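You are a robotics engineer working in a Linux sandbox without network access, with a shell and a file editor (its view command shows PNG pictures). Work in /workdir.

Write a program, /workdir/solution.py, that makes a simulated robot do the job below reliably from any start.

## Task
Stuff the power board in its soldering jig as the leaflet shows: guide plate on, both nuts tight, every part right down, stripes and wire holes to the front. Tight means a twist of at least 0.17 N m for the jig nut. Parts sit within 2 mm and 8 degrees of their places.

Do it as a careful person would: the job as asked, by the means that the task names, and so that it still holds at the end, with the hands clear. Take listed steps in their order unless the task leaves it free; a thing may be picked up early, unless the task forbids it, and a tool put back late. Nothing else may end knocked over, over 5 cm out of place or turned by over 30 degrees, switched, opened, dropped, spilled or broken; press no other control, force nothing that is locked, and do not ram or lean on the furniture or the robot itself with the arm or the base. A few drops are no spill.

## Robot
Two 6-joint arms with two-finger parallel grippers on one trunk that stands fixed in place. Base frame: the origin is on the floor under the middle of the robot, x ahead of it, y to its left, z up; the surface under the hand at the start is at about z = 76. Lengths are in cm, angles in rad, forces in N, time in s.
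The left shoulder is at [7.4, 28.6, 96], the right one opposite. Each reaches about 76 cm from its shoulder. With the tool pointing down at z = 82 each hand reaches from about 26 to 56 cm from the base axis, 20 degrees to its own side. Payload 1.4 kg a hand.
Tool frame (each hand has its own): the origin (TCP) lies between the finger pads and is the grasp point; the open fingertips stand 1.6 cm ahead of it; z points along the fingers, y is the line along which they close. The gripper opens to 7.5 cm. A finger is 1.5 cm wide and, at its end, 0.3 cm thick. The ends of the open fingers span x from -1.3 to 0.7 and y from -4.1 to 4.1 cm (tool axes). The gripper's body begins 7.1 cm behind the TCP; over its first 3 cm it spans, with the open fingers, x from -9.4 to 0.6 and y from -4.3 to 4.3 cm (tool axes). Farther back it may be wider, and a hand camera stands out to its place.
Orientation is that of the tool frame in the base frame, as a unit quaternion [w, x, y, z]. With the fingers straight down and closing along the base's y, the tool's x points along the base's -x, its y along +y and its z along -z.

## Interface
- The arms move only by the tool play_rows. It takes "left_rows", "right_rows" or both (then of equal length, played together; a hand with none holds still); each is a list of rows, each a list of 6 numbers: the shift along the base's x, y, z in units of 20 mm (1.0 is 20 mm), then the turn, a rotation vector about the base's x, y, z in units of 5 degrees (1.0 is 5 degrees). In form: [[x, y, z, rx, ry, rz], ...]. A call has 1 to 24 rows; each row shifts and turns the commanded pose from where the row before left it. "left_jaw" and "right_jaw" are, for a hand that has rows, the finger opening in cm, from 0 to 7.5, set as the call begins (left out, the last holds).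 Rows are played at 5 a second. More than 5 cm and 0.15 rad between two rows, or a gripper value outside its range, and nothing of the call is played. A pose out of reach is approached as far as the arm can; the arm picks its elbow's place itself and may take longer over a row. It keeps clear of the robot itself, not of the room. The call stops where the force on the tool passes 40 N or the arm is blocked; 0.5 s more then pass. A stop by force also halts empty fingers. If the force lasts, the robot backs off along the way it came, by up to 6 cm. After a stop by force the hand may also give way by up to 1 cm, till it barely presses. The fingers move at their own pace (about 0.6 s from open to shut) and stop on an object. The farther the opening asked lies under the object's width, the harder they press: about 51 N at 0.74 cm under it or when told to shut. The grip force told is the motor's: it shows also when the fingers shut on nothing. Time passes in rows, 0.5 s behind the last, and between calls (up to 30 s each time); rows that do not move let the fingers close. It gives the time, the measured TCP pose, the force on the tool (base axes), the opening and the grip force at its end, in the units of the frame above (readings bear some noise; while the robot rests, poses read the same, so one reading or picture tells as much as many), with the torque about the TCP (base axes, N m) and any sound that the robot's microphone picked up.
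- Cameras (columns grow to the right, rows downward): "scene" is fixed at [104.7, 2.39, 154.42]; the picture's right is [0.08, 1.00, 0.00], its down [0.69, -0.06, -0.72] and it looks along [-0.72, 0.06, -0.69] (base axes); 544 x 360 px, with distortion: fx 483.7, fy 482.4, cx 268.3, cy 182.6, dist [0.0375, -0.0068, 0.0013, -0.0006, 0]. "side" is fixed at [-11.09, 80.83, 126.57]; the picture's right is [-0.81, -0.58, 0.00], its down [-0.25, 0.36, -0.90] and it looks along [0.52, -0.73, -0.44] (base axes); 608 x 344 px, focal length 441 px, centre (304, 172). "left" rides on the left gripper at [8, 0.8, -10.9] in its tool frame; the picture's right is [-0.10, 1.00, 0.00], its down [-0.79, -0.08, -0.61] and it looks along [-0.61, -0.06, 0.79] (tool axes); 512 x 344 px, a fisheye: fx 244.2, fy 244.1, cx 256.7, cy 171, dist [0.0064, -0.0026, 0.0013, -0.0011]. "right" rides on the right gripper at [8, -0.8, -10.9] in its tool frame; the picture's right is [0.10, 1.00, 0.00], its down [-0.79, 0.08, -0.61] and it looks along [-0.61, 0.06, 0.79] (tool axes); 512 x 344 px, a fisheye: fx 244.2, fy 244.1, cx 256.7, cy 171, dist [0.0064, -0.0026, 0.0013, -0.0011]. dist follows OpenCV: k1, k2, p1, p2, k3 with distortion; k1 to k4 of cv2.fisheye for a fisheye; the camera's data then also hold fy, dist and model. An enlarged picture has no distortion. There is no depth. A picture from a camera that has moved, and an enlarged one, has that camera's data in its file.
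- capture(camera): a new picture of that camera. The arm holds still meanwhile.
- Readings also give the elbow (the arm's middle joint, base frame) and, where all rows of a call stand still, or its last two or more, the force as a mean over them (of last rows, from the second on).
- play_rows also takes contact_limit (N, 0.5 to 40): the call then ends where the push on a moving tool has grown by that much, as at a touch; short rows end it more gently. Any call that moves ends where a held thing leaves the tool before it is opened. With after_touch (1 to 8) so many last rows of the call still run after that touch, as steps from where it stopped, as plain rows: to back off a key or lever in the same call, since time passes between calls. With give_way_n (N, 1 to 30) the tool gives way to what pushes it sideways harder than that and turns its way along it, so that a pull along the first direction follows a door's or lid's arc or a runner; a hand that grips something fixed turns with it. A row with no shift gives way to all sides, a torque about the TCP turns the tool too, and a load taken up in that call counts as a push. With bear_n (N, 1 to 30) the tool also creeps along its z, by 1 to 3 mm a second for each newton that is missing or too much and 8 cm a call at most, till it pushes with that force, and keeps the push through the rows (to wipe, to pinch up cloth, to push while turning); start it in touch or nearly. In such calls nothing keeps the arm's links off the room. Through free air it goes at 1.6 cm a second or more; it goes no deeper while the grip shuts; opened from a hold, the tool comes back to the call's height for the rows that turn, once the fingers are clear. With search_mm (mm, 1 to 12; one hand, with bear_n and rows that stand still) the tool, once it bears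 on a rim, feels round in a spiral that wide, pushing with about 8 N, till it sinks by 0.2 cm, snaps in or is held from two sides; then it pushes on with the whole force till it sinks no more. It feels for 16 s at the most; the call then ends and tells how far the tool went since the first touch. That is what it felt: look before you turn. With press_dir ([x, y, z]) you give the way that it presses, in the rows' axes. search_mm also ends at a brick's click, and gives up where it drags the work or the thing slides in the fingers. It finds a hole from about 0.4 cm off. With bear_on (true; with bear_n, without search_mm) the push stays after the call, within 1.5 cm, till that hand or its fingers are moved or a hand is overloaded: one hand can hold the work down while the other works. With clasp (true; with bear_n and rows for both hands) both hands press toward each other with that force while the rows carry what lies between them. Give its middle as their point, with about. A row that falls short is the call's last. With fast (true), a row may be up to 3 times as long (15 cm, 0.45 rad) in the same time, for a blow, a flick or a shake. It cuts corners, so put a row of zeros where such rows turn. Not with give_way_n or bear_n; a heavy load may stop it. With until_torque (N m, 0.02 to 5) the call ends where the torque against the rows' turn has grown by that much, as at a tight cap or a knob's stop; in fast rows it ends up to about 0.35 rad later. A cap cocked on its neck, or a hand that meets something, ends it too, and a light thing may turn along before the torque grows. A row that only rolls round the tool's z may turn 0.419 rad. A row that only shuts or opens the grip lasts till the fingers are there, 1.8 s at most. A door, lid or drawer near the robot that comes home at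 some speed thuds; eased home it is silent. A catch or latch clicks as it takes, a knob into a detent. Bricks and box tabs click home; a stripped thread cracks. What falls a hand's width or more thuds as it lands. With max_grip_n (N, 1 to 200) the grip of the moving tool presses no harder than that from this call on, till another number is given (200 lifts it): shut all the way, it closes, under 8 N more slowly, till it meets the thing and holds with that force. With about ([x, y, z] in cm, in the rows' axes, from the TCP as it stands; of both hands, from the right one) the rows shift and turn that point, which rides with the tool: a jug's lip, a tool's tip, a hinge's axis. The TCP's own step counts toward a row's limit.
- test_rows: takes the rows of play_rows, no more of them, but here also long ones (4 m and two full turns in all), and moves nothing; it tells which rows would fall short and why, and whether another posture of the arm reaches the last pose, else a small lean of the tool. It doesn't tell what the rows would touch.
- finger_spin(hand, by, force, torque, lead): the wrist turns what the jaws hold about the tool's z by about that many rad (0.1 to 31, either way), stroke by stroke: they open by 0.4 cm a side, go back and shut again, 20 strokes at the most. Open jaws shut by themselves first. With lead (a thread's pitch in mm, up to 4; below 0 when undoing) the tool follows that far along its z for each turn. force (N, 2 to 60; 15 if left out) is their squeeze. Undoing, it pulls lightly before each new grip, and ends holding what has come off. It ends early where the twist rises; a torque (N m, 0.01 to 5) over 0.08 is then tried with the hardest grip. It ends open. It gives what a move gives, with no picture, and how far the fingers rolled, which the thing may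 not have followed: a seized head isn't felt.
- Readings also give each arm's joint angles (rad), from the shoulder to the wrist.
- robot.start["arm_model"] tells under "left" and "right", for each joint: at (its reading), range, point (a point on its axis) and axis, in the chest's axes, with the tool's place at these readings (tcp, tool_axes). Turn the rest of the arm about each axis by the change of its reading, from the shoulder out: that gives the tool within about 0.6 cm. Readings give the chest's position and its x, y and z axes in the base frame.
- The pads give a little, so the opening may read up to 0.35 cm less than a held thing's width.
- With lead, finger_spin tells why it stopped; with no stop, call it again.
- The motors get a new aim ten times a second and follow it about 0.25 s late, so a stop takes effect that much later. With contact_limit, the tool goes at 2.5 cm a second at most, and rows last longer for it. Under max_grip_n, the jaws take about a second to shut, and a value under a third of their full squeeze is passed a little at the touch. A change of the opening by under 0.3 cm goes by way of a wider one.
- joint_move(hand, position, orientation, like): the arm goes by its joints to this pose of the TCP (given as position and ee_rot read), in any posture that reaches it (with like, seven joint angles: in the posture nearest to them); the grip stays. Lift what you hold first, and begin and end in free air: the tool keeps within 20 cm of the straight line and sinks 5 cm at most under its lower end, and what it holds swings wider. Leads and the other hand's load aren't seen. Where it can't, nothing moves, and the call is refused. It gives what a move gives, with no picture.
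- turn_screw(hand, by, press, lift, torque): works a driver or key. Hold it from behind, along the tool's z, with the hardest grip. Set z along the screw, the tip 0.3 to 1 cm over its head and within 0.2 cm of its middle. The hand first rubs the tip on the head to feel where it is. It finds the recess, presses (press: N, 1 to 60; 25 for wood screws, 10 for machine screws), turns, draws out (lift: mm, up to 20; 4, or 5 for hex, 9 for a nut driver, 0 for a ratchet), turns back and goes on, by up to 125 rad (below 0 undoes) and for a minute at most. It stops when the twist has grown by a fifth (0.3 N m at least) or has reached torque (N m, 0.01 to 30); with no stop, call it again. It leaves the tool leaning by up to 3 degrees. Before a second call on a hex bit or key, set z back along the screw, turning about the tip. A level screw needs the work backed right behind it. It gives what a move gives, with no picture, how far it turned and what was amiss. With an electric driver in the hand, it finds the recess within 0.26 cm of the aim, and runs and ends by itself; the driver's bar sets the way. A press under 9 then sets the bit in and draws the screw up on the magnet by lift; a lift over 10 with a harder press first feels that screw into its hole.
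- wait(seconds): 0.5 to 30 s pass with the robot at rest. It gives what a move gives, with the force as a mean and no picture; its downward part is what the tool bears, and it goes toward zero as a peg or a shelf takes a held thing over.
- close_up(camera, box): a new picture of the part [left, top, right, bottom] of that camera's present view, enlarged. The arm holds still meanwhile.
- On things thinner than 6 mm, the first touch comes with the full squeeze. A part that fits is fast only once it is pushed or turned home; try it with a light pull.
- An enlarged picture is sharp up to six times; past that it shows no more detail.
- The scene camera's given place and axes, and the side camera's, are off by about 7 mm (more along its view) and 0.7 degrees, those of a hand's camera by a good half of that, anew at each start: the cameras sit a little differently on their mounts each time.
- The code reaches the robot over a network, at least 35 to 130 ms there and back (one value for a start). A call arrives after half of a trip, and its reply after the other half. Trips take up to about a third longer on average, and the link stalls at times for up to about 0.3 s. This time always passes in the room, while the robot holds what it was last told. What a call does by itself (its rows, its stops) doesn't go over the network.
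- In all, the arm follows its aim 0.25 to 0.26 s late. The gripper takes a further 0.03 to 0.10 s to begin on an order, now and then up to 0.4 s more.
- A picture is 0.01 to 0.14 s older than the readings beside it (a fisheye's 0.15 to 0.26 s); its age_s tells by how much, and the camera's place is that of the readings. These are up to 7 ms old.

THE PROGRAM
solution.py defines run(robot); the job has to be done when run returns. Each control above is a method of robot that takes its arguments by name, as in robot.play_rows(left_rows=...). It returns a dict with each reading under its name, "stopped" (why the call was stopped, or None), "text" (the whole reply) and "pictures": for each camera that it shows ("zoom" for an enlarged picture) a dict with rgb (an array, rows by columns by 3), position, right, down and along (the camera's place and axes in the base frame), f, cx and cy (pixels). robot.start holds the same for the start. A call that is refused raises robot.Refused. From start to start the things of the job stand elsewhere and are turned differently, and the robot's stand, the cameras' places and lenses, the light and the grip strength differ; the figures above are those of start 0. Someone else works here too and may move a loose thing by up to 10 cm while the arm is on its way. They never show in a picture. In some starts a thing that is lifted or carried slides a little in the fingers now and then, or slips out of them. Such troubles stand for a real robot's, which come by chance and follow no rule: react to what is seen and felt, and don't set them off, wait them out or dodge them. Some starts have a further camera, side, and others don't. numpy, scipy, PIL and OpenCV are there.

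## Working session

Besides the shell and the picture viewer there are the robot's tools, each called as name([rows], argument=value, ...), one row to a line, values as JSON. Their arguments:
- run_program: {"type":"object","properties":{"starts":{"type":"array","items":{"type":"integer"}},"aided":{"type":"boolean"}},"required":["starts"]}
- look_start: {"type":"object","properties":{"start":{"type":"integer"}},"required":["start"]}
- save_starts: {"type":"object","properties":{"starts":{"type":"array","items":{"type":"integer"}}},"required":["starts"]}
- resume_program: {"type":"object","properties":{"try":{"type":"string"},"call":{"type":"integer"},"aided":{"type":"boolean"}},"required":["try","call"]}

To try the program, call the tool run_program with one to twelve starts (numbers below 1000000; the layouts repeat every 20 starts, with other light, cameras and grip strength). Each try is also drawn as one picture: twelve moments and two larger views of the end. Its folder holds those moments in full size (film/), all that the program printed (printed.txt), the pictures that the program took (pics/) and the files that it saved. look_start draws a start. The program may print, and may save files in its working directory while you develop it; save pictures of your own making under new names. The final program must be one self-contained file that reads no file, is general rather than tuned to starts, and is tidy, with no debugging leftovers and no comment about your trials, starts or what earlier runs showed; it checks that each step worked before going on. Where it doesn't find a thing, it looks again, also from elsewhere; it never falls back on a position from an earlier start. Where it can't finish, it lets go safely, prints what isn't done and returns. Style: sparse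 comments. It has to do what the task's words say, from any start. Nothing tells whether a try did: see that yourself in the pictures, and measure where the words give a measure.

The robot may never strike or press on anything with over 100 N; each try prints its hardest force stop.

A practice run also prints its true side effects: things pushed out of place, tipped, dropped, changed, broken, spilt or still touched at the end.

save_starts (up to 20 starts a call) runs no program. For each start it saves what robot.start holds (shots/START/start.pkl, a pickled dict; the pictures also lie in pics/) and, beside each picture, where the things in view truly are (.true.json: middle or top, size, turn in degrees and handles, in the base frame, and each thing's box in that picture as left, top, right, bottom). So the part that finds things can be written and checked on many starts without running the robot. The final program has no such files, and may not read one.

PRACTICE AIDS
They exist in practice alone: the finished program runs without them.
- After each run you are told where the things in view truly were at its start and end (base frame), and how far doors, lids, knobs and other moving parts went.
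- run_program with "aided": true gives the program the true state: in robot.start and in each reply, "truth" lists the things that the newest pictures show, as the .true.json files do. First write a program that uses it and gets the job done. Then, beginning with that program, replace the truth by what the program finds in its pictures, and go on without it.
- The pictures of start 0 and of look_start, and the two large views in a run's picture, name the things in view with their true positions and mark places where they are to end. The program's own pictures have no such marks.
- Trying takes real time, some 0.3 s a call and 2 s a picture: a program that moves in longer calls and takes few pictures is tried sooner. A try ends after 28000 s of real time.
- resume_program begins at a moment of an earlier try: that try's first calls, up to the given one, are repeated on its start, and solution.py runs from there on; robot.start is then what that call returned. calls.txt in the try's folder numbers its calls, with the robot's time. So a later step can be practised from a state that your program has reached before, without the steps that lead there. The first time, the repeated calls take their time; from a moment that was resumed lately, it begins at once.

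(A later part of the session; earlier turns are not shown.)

View /workdir/v/a.png

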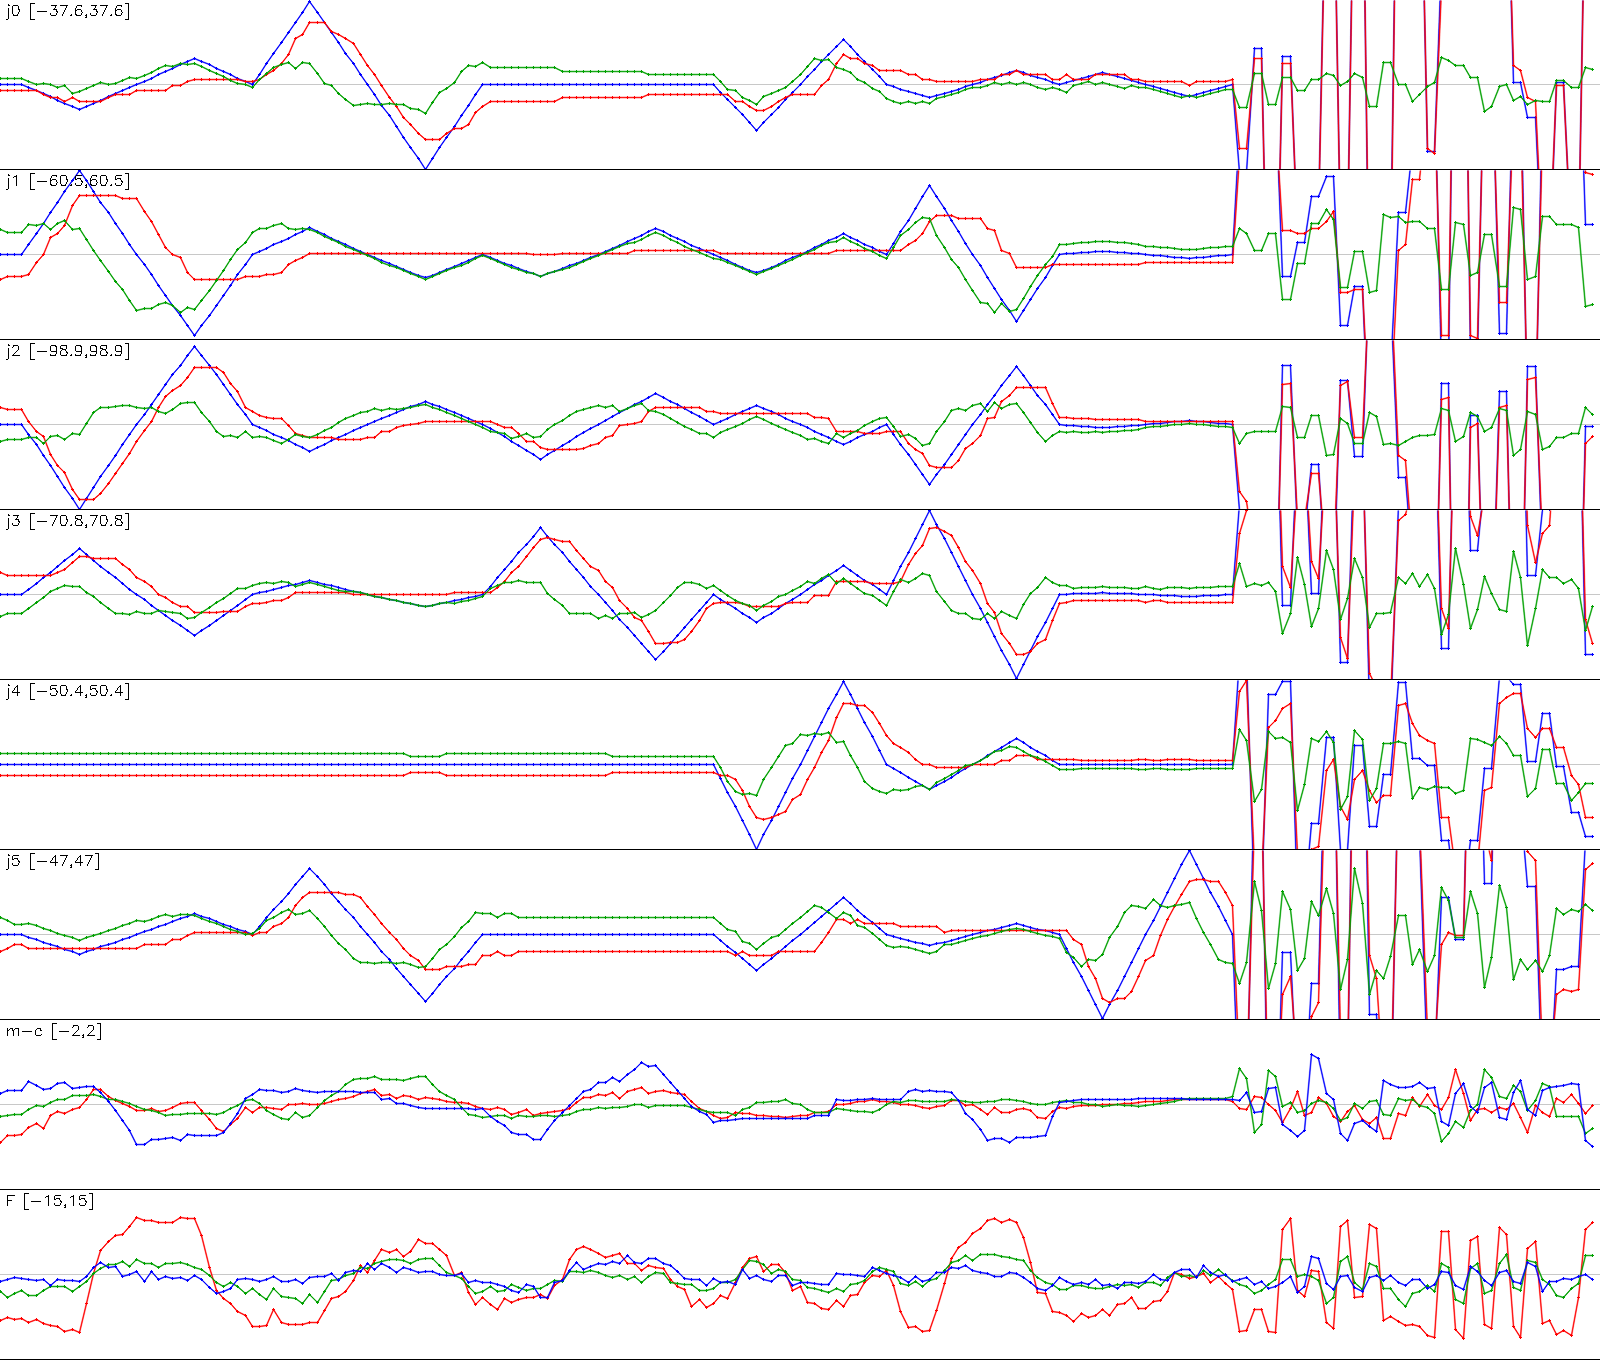

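```bash
cd /workdir; python3 - <<'EOF'
import pickle,numpy as np
np.set_printoptions(linewidth=200,suppress=True,precision=4)
log=pickle.load(open('runs/003_start0/log.pkl','rb'))
for n,a,r in log[:2]+log[6:8]:
    print(n,list(r.keys()))
    for c,p in r['pictures'].items(): print(c,{k:(v if k!='rgb' else v.shape) for k,v in p.items()})
    print(r['text'])
print(log[1][2].get('truth'))
EOF
cat > solution.py <<'EOF'
import numpy as np, cv2, pickle
from scipy.spatial.transform import Rotation as Rot
DOWN = np.diag([-1.,1,-1])
def Rz(a): return Rot.from_euler('z',a,degrees=True).as_matrix()
def Ry(a): return Rot.from_euler('y',a,degrees=True).as_matrix()
def run(robot):
    st = {'r':robot.start}
    log=[]
    def pose(h):
        r=st['r']; q=r[h+'_ee_rot']
        return np.array(r[h+'_position']), Rot.from_quat([q[1],q[2],q[3],q[0]]).as_matrix()
    cmd={h:pose(h) for h in ('left','right')}
    def goto(h,p,R,jaw=None):
        p0,R0=cmd[h]
        d=np.array(p)-p0; w=Rot.from_matrix(R@R0.T).as_rotvec()
        n=int(max(np.ceil(np.linalg.norm(d)/2.5),np.ceil(np.linalg.norm(w)/0.12),2))
        row=list(d/n/2)+list(np.degrees(w)/n/5)
        kw={h+'_rows':[row]*n+[[0]*6]*2}
        if jaw is not None: kw[h+'_jaw']=jaw
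        st['r']=robot.play_rows(**kw)
        cmd[h]=(np.array(p,float),R)
        p1,R1=pose(h)
        print(h,'goto',p,'got',p1,np.degrees(Rot.from_matrix(R1@R.T).as_rotvec()).round(2),st['r']['stopped'],st['r'][h+'_joint angles'])
        if np.linalg.norm(p1-p)>2.5: cmd[h]=(p1,R1)
    def snap(h,name,boxes=()):
        r=robot.capture(camera=h)
        log.append((name,h,st['r'],r))
        for i,b in enumerate(boxes):
            r=robot.close_up(camera=h,box=b)
            log.append((name+'_'+str(i),h,st['r'],r))
    def sq(cx,cy,s): return [cx-s//2,cy-s//2,cx+s//2,cy+s//2]
    W=[sq(256,120,240),sq(256,120,120)]
    goto('left',[46,45.5,88],DOWN); snap('left','plateA',[sq(256,110,220)])
    goto('left',[40,45.5,86],DOWN); snap('left','plateB',[sq(256,130,240),sq(256,70,120),sq(256,160,120)])
    goto('left',[44,44,86],Rz(-90)@DOWN); snap('left','plateC',[sq(256,130,260),sq(170,120,140),sq(340,120,140)])
    goto('left',[45,28,86],Rz(-90)@DOWN); snap('left','boardC',[sq(256,130,260),sq(190,120,140),sq(320,120,140)])
    goto('left',[46,30.5,88],DOWN); snap('left','boardA',[sq(256,110,220)])
    goto('left',[40,30.5,86],DOWN); snap('left','boardB',[sq(256,130,240),sq(256,160,100)])
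    goto('left',[46,20,86],DOWN); snap('left','jigA',[sq(256,120,240),sq(256,130,80)])
    goto('left',[46,10,88],DOWN); snap('left','jigB',[sq(256,130,260),sq(170,120,140),sq(340,120,140)])
    goto('left',[45,7,87],Rz(-90)@DOWN); snap('left','jigC',[sq(256,130,260),sq(256,60,120)])
    goto('left',[36,10,83],DOWN); snap('left','nuts',[sq(256,130,240),sq(200,130,80),sq(310,130,80)])
    goto('left',[42,10,88],Ry(-30)@DOWN); snap('left','jigD',[sq(256,130,260)])
    goto('left',[30,28,98],DOWN)
    goto('right',[44,-18,90],DOWN); snap('right','foamA',[sq(256,130,260)])
    goto('right',[37.6,-11.6,84],DOWN); snap('right','term',[sq(256,130,200),sq(210,130,70),sq(300,130,70)])
    goto('right',[42.2,-14.8,84],DOWN); snap('right','relay',[sq(256,130,200),sq(256,120,70)])
    goto('right',[47,-14.8,84],Ry(-10)@DOWN); snap('right','film',[sq(256,130,200),sq(256,120,70)])
    goto('right',[47,-21.6,84],Ry(-10)@DOWN); snap('right','small',[sq(256,130,200),sq(256,120,70)])
    goto('right',[52.4,-21.6,85],Ry(-20)@DOWN); snap('right','large',[sq(256,130,200),sq(256,120,80)])
    goto('right',[52.4,-15.2,85],Ry(-20)@DOWN); snap('right','choke',[sq(256,130,200),sq(256,120,80)])
    goto('right',[52.4,-8.4,85],Ry(-20)@DOWN); snap('right','trafo',[sq(256,130,200),sq(256,120,100)])
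    goto('right',[44,0,86],Ry(-15)@DOWN); snap('right','jigE',[sq(256,130,240),sq(240,130,90)])
    for i,b in enumerate([[330,100,450,220]]):
        r=robot.close_up(camera='side',box=b); log.append(('side%d'%i,'side',st['r'],r))
    goto('right',[32,-23,98],DOWN)
    pickle.dump(log,open('log.pkl','wb'))
EOF
```

```text
jig ['stopped', 'text', 'taken', 'truth', 'pictures']
left {'position': array([31.11, 11.35, 96.1 ]), 'right': array([0.1214, 0.9924, 0.022 ]), 'down': array([ 0.8214, -0.1129,  0.5591]), 'along': array([ 0.5573, -0.0498, -0.8288]), 'f': 244.2, 'cx': 256.7, 'cy': 171.0, 'fy': 244.1, 'dist': array([ 0.0064, -0.0026,  0.0013, -0.0011]), 'model': 'fisheye', 'age_s': 0.247, 'rgb': (344, 512, 3)}
taken
jig0 ['stopped', 'text', '1.73 times; it has an f, cx and cy of its own', 'truth', 'pictures']
zoom {'position': array([31.19, 11.28, 96.09]), 'right': array([0.1211, 0.9925, 0.0184]), 'down': array([ 0.8162, -0.1102,  0.5672]), 'along': array([ 0.5649, -0.0537, -0.8234]), 'f': 422.5, 'cx': 257.5, 'cy': 253.7, 'age_s': 0.243, 'rgb': (512, 512, 3)}
1.73 times; it has an f, cx and cy of its own
shut ['stopped', 'text', 'taken', 'truth', 'pictures']
left {'position': array([32.02, 46.4 , 99.34]), 'right': array([ 0.1097,  0.9939, -0.0146]), 'down': array([ 0.7847, -0.0776,  0.6151]), 'along': array([ 0.6101, -0.0789, -0.7884]), 'f': 244.2, 'cx': 256.7, 'cy': 171.0, 'fy': 244.1, 'dist': array([ 0.0064, -0.0026,  0.0013, -0.0011]), 'model': 'fisheye', 'age_s': 0.241, 'rgb': (344, 512, 3)}
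taken
shut0 ['stopped', 'text', '3.87 times; it has an f, cx and cy of its own', 'truth', 'pictures']
zoom {'position': array([32.02, 46.4 , 99.34]), 'right': array([ 0.1097,  0.9939, -0.0145]), 'down': array([ 0.7847, -0.0776,  0.6151]), 'along': array([ 0.6101, -0.0789, -0.7884]), 'f': 944.7, 'cx': 258.6, 'cy': 255.8, 'age_s': 0.247, 'rgb': (512, 512, 3)}
3.87 times; it has an f, cx and cy of its own
[{'name': 'bare power board', 'centre': [45.2, 30.5, 79.0], 'size': [20.0, 13.0, 2.8], 'yaw': 0.0, 'tilt': 0, 'foot_top_z': [77.6, 80.4]}, {'name': 'guide plate', 'centre': [45.2, 45.5, 78.9], 'size': [24.4, 13.4, 2.6], 'yaw': 0.0, 'tilt': 0, 'foot_top_z': [77.6, 80.2]}, {'name': 'transformer', 'centre': [52.4, -8.4, 78.8], 'size': [4.2, 3.5, 3.6], 'yaw': -90.0, 'tilt': 0, 'foot_top_z': [77.0, 80.6]}, {'name': 'ring choke', 'centre': [52.4, -15.2, 78.9], 'size': [2.8, 1.6, 3.8], 'yaw': -90.0, 'tilt': 0, 'foot_top_z': [77.0, 80.8]}, {'name': 'large capacitor', 'centre': [52.4, -21.6, 79.0], 'size': [2.5, 2.5, 4.0], 'yaw': -90.0, 'tilt': 0, 'foot_top_z': [77.0, 81.0]}, {'name': 'large capacitor', 'centre': [52.4, -27.6, 79.0], 'size': [2.5, 2.5, 4.0], 'yaw': -90.0, 'tilt': 0, 'foot_top_z': [77.0, 81.0]}, {'name': 'small capacitor', 'centre': [47.2, -21.6, 78.5], 'size': [1.6, 1.6, 3.0], 'yaw': -90.0, 'tilt': 0, 'foot_top_z': [77.0, 80.0]}, {'name': 'small capacitor', 'centre': [47.2, -27.6, 78.5], 'size': [1.6, 1.6, 3.0], 'yaw': -90.0, 'tilt': 0, 'foot_top_z': [77.0, 80.0]}, {'name': 'film capacitor', 'centre': [47.0, -8.4, 78.3], 'size': [2.6, 1.2, 2.7], 'yaw': -90.0, 'tilt': 0, 'foot_top_z': [77.0, 79.7]}, {'name': 'film capacitor', 'centre': [47.0, -14.8, 78.3], 'size': [2.6, 1.2, 2.7], 'yaw': -90.0, 'tilt': 0, 'foot_top_z': [77.0, 79.7]}, {'name': 'relay', 'centre': [42.2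, -8.4, 78.3], 'size': [2.0, 1.6, 2.6], 'yaw': -90.0, 'tilt': 0, 'foot_top_z': [77.0, 79.6]}, {'name': 'relay', 'centre': [42.2, -14.8, 78.3], 'size': [2.0, 1.6, 2.6], 'yaw': -90.0, 'tilt': 0, 'foot_top_z': [77.0, 79.6]}, {'name': 'relay', 'centre': [42.2, -21.6, 78.3], 'size': [2.0, 1.6, 2.6], 'yaw': -90.0, 'tilt': 0, 'foot_top_z': [77.0, 79.6]}, {'name': 'relay', 'centre': [42.2, -27.6, 78.3], 'size': [2.0, 1.6, 2.6], 'yaw': -90.0, 'tilt': 0, 'foot_top_z': [77.0, 79.6]}, {'name': 'three-way terminal', 'centre': [37.6, -14.8, 78.3], 'size': [2.4, 1.4, 2.6], 'yaw': -90.0, 'tilt': 0, 'foot_top_z': [77.0, 79.6]}, {'name': 'three-way terminal', 'centre': [37.6, -21.6, 78.3], 'size': [2.4, 1.4, 2.6], 'yaw': -90.0, 'tilt': 0, 'foot_top_z': [77.0, 79.6]}]
```

run_program(starts=[0], aided=true)

```text
start 0: the program ran to its end; ended at 62 s after 85 calls; force stops 0; side effects: none; picture: runs/006_start0/film.png
truly, at the start (base frame, cm): bare power board middle [45.2, 30.5, 79.0], turned 0.0 degrees; guide plate middle [45.2, 45.5, 78.9], turned 0.0 degrees; transformer middle [52.4, -8.4, 78.8], turned -90.0 degrees; ring choke middle [52.4, -15.2, 78.9], turned -90.0 degrees; large capacitor middle [52.4, -21.6, 79.0], turned -90.0 degrees; large capacitor middle [52.4, -27.6, 79.0], turned -90.0 degrees; small capacitor middle [47.2, -21.6, 78.5], turned -90.0 degrees; small capacitor middle [47.2, -27.6, 78.5], turned -90.0 degrees; film capacitor middle [47.0, -8.4, 78.3], turned -90.0 degrees; film capacitor middle [47.0, -14.8, 78.3], turned -90.0 degrees; relay middle [42.2, -8.4, 78.3], turned -90.0 degrees; relay middle [42.2, -14.8, 78.3], turned -90.0 degrees; relay middle [42.2, -21.6, 78.3], turned -90.0 degrees; relay middle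 [42.2, -27.6, 78.3], turned -90.0 degrees; three-way terminal middle [37.6, -14.8, 78.3], turned -90.0 degrees; three-way terminal middle [37.6, -21.6, 78.3], turned -90.0 degrees
truly, at the end (base frame, cm): bare power board middle [45.2, 30.5, 79.0], turned 0.0 degrees; guide plate middle [45.2, 45.5, 78.9], turned 0.0 degrees; transformer middle [52.4, -8.4, 78.8], turned -90.0 degrees; ring choke middle [52.4, -15.2, 78.9], turned -90.0 degrees; large capacitor middle [52.4, -21.6, 79.0], turned -90.0 degrees; large capacitor middle [52.4, -27.6, 79.0], turned -90.0 degrees; small capacitor middle [47.2, -21.6, 78.5], turned -90.0 degrees; small capacitor middle [47.2, -27.6, 78.5], turned -90.0 degrees; film capacitor middle [47.0, -8.4, 78.3], turned -90.0 degrees; film capacitor middle [47.0, -14.8, 78.3], turned -90.0 degrees; relay middle [42.2, -8.4, 78.3], turned -90.0 degrees; relay middle [42.2, -14.8, 78.3], turned -90.0 degrees; relay middle [42.2, -21.6, 78.3], turned -90.0 degrees; relay middle [42.2, -27.6, 78.3], turned -90.0 degrees; three-way terminal middle [37.6, -14.8, 78.3], turned -90.0 degrees; three-way terminal middle [37.6, -21.6, 78.3], turned -90.0 degrees
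72 0.46] None [-0.377, 0.648, 0.0, 1.48, 1.04, 1.585, -0.368]
left goto [44, 44, 86] got [43.64 44.21 85.3 ] [0.24 1.7  1.13] None [-0.251, 0.562, 0.0, 1.613, 0.993, 1.581, -1.801]
left goto [45, 28, 86] got [44.29 28.16 85.58] [ 0.16  0.97 -0.89] None [0.162, 0.543, 0.0, 1.635, 0.983, 1.573, -1.424]
left goto [46, 30.5, 88] got [45.95 30.59 88.47] [ 0.23 -0.57 -1.38] None [-0.01, 0.707, 0.0, 1.244, 1.18, 1.574, -0.035]
left goto [40, 30.5, 86] got [40.04 30.54 85.33] [ 0.11  1.49 -1.15] None [-0.01, 0.543, 0.0, 1.648, 0.977, 1.574, -0.031]
left goto [46, 20, 86] got [45.87 20.24 86.35] [-0.34 -0.92 -0.8 ] None [0.218, 0.759, 0.0, 1.237, 1.127, 1.569, 0.204]
left goto [46, 10, 88] got [45.87 10.27 88.78] [-0.69 -0.8  -0.8 ] None [0.419, 0.911, 0.0, 0.873, 1.34, 1.566, 0.403]
left goto [45, 7, 87] got [44.71  7.36 85.96] [0.89 2.03 1.22] None [0.606, 0.922, 0.0, 0.97, 1.286, 1.562, -0.942]
left goto [36, 10, 83] got [35.72  9.81 82.25] [ 0.34  1.49 -1.49] None [0.534, 0.637, 0.0, 1.63, 0.902, 1.562, 0.506]
left goto [42, 10, 88] got [42.    9.83 87.41] [-0.15  1.76  0.55] None [0.562, 0.37, 0.0, 1.838, 0.51, 1.827, 0.518]
left goto [30, 28, 98] got [29.74 28.   97.01] [0.69 1.6  0.46] None [0.075, 0.065, 0.0, 1.803, 1.302, 1.581, 0.084]
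right goto [44, -18, 90] got [ 43.47 -18.34  90.34] [0.46 0.23 0.46] None [0.269, 0.668, 0.0, 1.236, 1.237, 1.564, 0.262]
right goto [37.6, -11.6, 84] got [ 37.38 -11.72  83.08] [-0.23  1.72  0.69] None [0.469, 0.642, 0.0, 1.585, 0.944, 1.56, 0.457]
right goto [42.2, -14.8, 84] got [ 42.01 -14.38  84.27] [ 0.8  -0.46 -0.57] None [0.365, 0.7, 0.0, 1.426, 1.002, 1.562, 0.374]
right goto [47, -14.8, 84] got [ 46.26 -14.5   84.61] [ 0.83  0.71 -0.27] None [0.349, 0.71, 0.0, 1.382, 0.892, 1.613, 0.353]
right goto [47, -21.6, 84] got [ 46.66 -21.57  82.86] [-0.74  1.85 -0.76] None [0.199, 0.698, 0.0, 1.477, 0.833, 1.613, 0.208]
right goto [52.4, -21.6, 85] got [ 51.23 -21.03  84.21] [0.66 2.28 0.23] None [0.195, 0.698, 0.0, 1.426, 0.71, 1.62, 0.187]
right goto [52.4, -15.2, 85] got [ 52.03 -15.16  85.58] [ 0.74 -0.39  1.06] None [0.318, 0.735, 0.0, 1.314, 0.749, 1.662, 0.284]
right goto [52.4, -8.4, 85] got [52.2  -8.22 85.66] [ 0.97 -0.51  1.1 ] None [0.45, 0.86, 0.0, 1.087, 0.86, 1.703, 0.41]
right goto [44, 0, 86] got [44.04  0.4  85.51] [0.56 0.18 1.  ] None [0.672, 0.86, 0.0, 1.079, 0.99, 1.719, 0.641]
right goto [32, -23, 98] got [ 32.66 -22.69  97.61] [-0.92 -0.57 -0.34] None [0.241, 0.173, 0.0, 1.651, 1.311, 1.588, 0.244]
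```

```bash
cd /workdir; cat > mont.py <<'EOF'
import cv2,numpy as np
def mont(ims,path,cols=3,size=None,labels=None):
    out=[]
    for i,im in enumerate(ims):
        im=np.ascontiguousarray(im)
        if size: im=cv2.resize(im,size,interpolation=cv2.INTER_AREA if im.shape[1]>size[0] else cv2.INTER_CUBIC)
        if labels: cv2.putText(im,str(labels[i]),(4,16),0,0.55,(255,255,0),2)
        out.append(im)
    H=max(i.shape[0] for i in out);W=max(i.shape[1] for i in out)
    rows=(len(out)+cols-1)//cols
    c=np.zeros((rows*H,cols*W,3),np.uint8)
    for i,im in enumerate(out): c[i//cols*H:i//cols*H+im.shape[0],i%cols*W:i%cols*W+im.shape[1]]=im
    cv2.imwrite(path,c[:,:,::-1])
EOF
python3 - <<'EOF'
import pickle,numpy as np
from mont import mont
np.set_printoptions(linewidth=200,suppress=True,precision=4)
log=pickle.load(open('runs/006_start0/log.pkl','rb'))
Z=[(n,r['pictures']['zoom']) for n,h,a,r in log if 'zoom' in r['pictures']]
for n,p in Z[:12]: print(n,p['f'],p['cx'],p['cy'],p['along'],p['right'],p['rgb'].shape)
print(len(Z),[n for n,_ in Z])
sel=lambda names:[dict(Z)[n]['rgb'] for n in names]
for f,names in (('a',['plateA_0','plateB_0','plateC_1','boardA_0','boardB_0','boardB_1']),('b',['jigA_0','jigA_1','jigB_0','jigC_0','jigC_1','nuts_1','jigD_0','jigE_1','side0'])):
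    mont(sel(names),f'v/{f}.png',labels=names)
EOF
```

```text
plateA_0 432.7 257.8 407.8 [ 0.6187 -0.0397 -0.7846] [0.0899 0.9957 0.0207] (512, 512, 3)
plateB_0 400.0 257.6 354.7 [ 0.5878 -0.0524 -0.8073] [0.0917 0.9958 0.0022] (512, 512, 3)
plateB_1 820.9 258.9 650.8 [ 0.5879 -0.0524 -0.8072] [0.0917 0.9958 0.0022] (512, 512, 3)
plateB_2 992.3 259.0 304.5 [ 0.5879 -0.0524 -0.8072] [0.0917 0.9958 0.0022] (512, 512, 3)
plateC_0 352.1 257.6 349.7 [-0.0717 -0.6077 -0.7909] [ 0.9964 -0.0805 -0.0285] (512, 512, 3)
plateC_1 673.6 557.9 440.8 [-0.0718 -0.6077 -0.7909] [ 0.9964 -0.0807 -0.0285] (512, 512, 3)
plateC_2 683.6 -37.6 442.2 [-0.0719 -0.6077 -0.7909] [ 0.9963 -0.0808 -0.0285] (512, 512, 3)
boardC_0 352.1 257.6 349.7 [-0.081  -0.6051 -0.792 ] [ 0.9934 -0.1138 -0.0147] (512, 512, 3)
boardC_1 725.2 501.0 446.2 [-0.0808 -0.6051 -0.792 ] [ 0.9934 -0.1136 -0.0146] (512, 512, 3)
boardC_2 731.8 21.6 446.7 [-0.0807 -0.6051 -0.792 ] [ 0.9934 -0.1136 -0.0145] (512, 512, 3)
boardA_0 432.7 257.8 407.8 [ 0.6161 -0.0722 -0.7843] [0.1221 0.9925 0.0046] (512, 512, 3)
boardB_0 400.0 257.6 354.7 [ 0.5878 -0.0715 -0.8059] [ 0.1206  0.9927 -0.0002] (512, 512, 3)
43 ['plateA_0', 'plateB_0', 'plateB_1', 'plateB_2', 'plateC_0', 'plateC_1', 'plateC_2', 'boardC_0', 'boardC_1', 'boardC_2', 'boardA_0', 'boardB_0', 'boardB_1', 'jigA_0', 'jigA_1', 'jigB_0', 'jigB_1', 'jigB_2', 'jigC_0', 'jigC_1', 'nuts_0', 'nuts_1', 'nuts_2', 'jigD_0', 'foamA_0', 'term_0', 'term_1', 'term_2', 'relay_0', 'relay_1', 'film_0', 'film_1', 'small_0', 'small_1', 'large_0', 'large_1', 'choke_0', 'choke_1', 'trafo_0', 'trafo_1', 'jigE_0', 'jigE_1', 'side0']
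```

View /workdir/v/a.png

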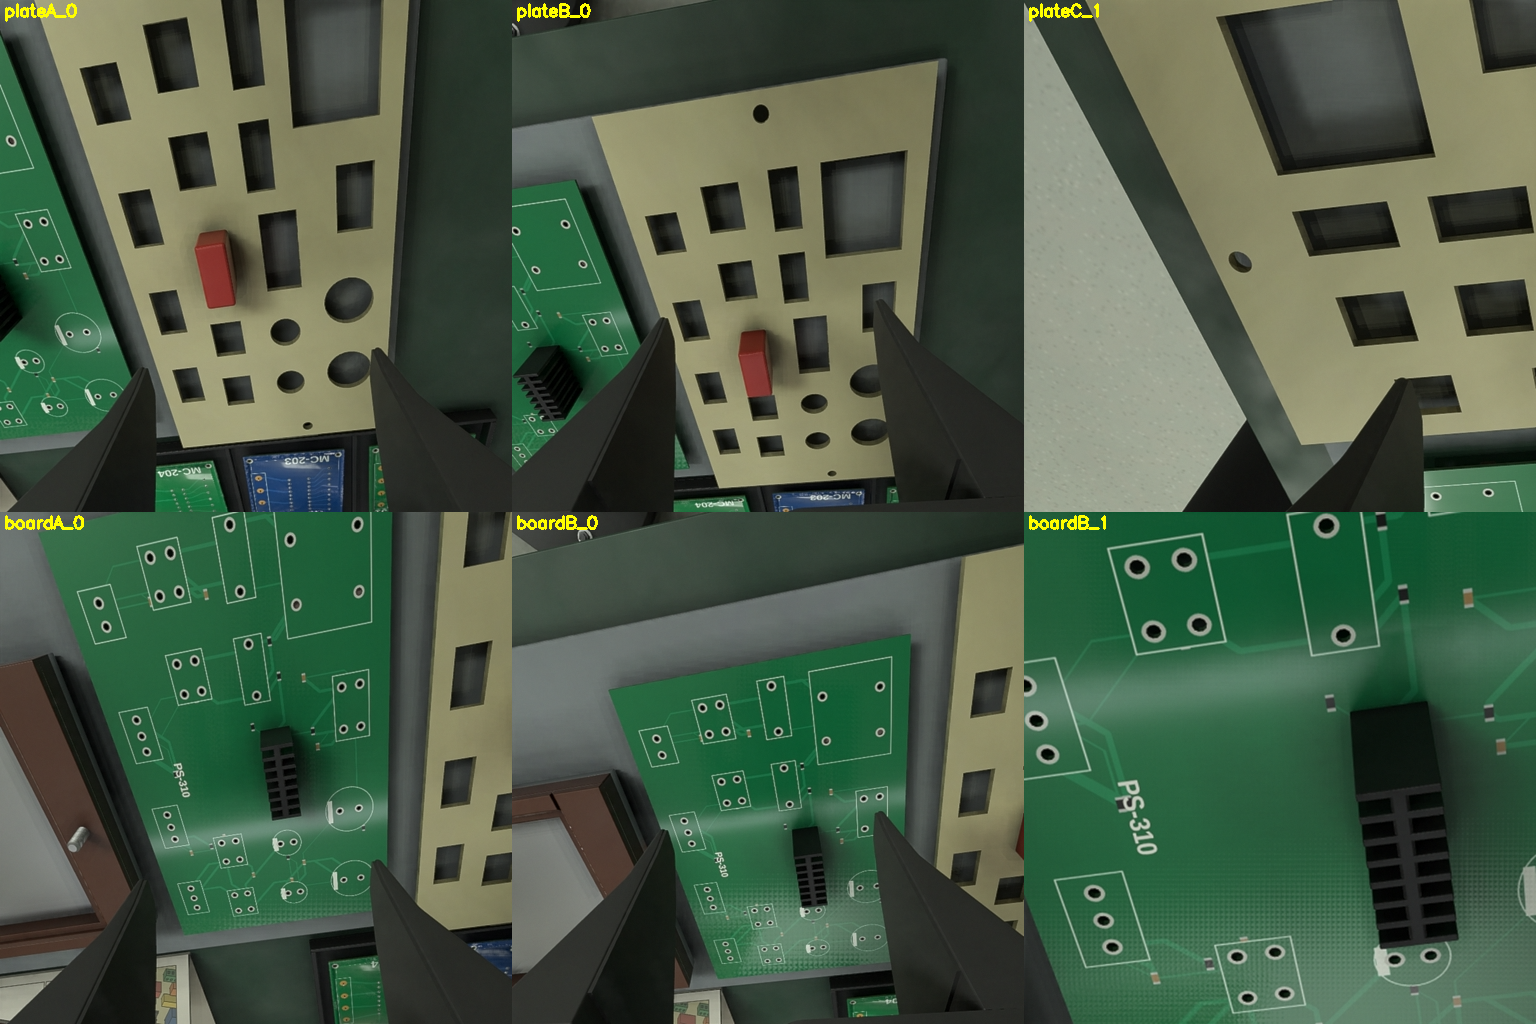

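View /workdir/v/b.png

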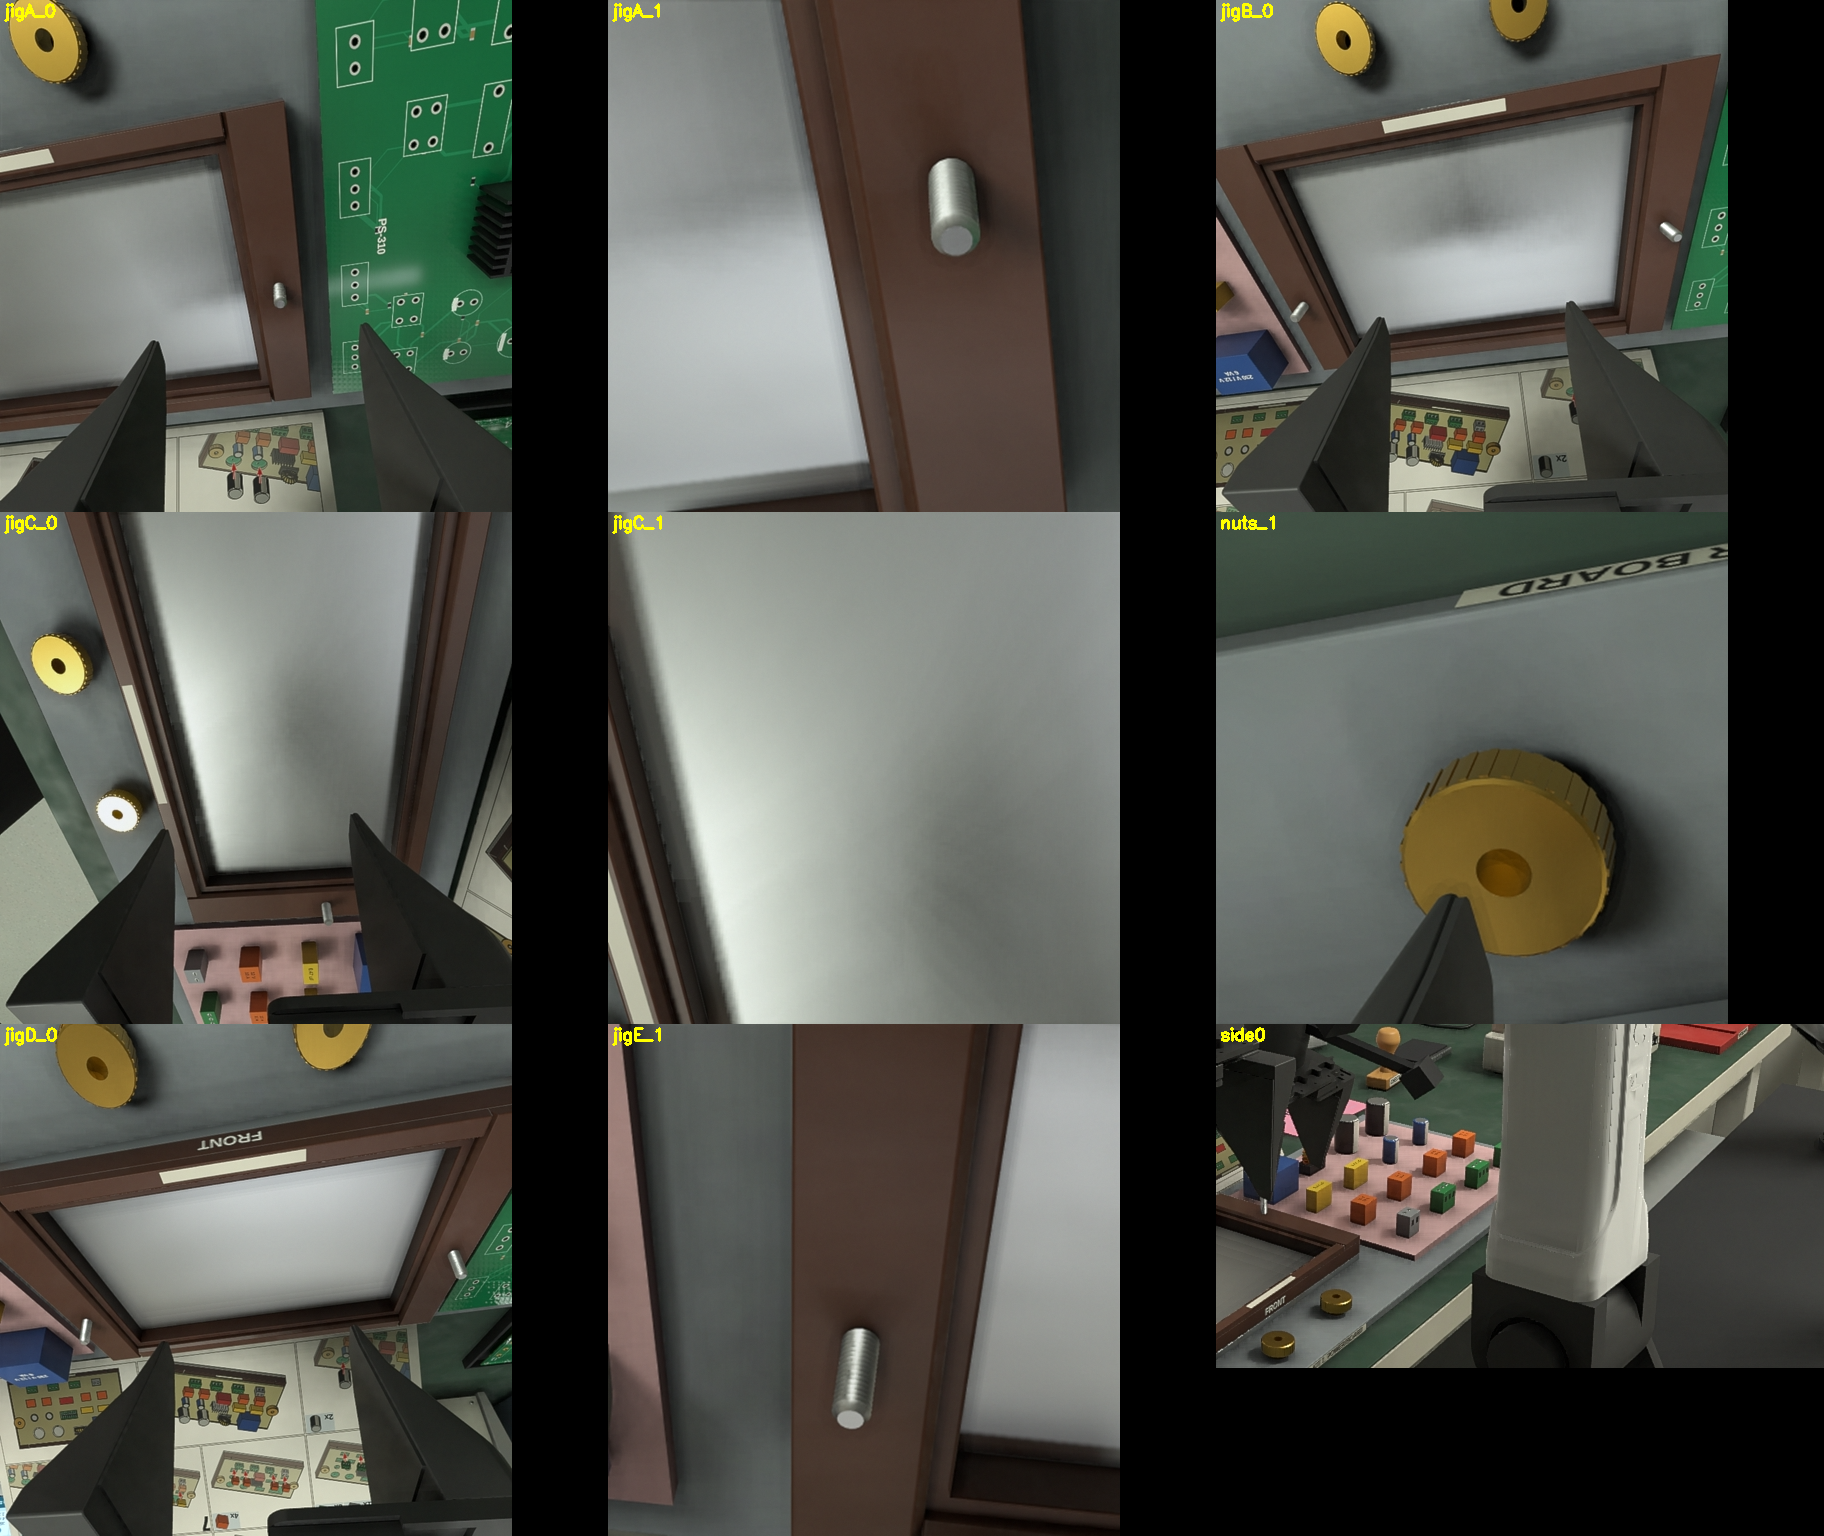

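```bash
cd /workdir; python3 - <<'EOF'
import pickle,numpy as np
from mont import mont
log=pickle.load(open('runs/006_start0/log.pkl','rb'))
Z=dict((n,r['pictures']['zoom']) for n,h,a,r in log if 'zoom' in r['pictures'])
names=['term_0','term_2','relay_1','film_1','small_1','large_1','choke_1','trafo_1','foamA_0']
mont([Z[n]['rgb'] for n in names],'v/a.png',labels=names,size=(440,440))
EOF
```

```text
(no output)
```

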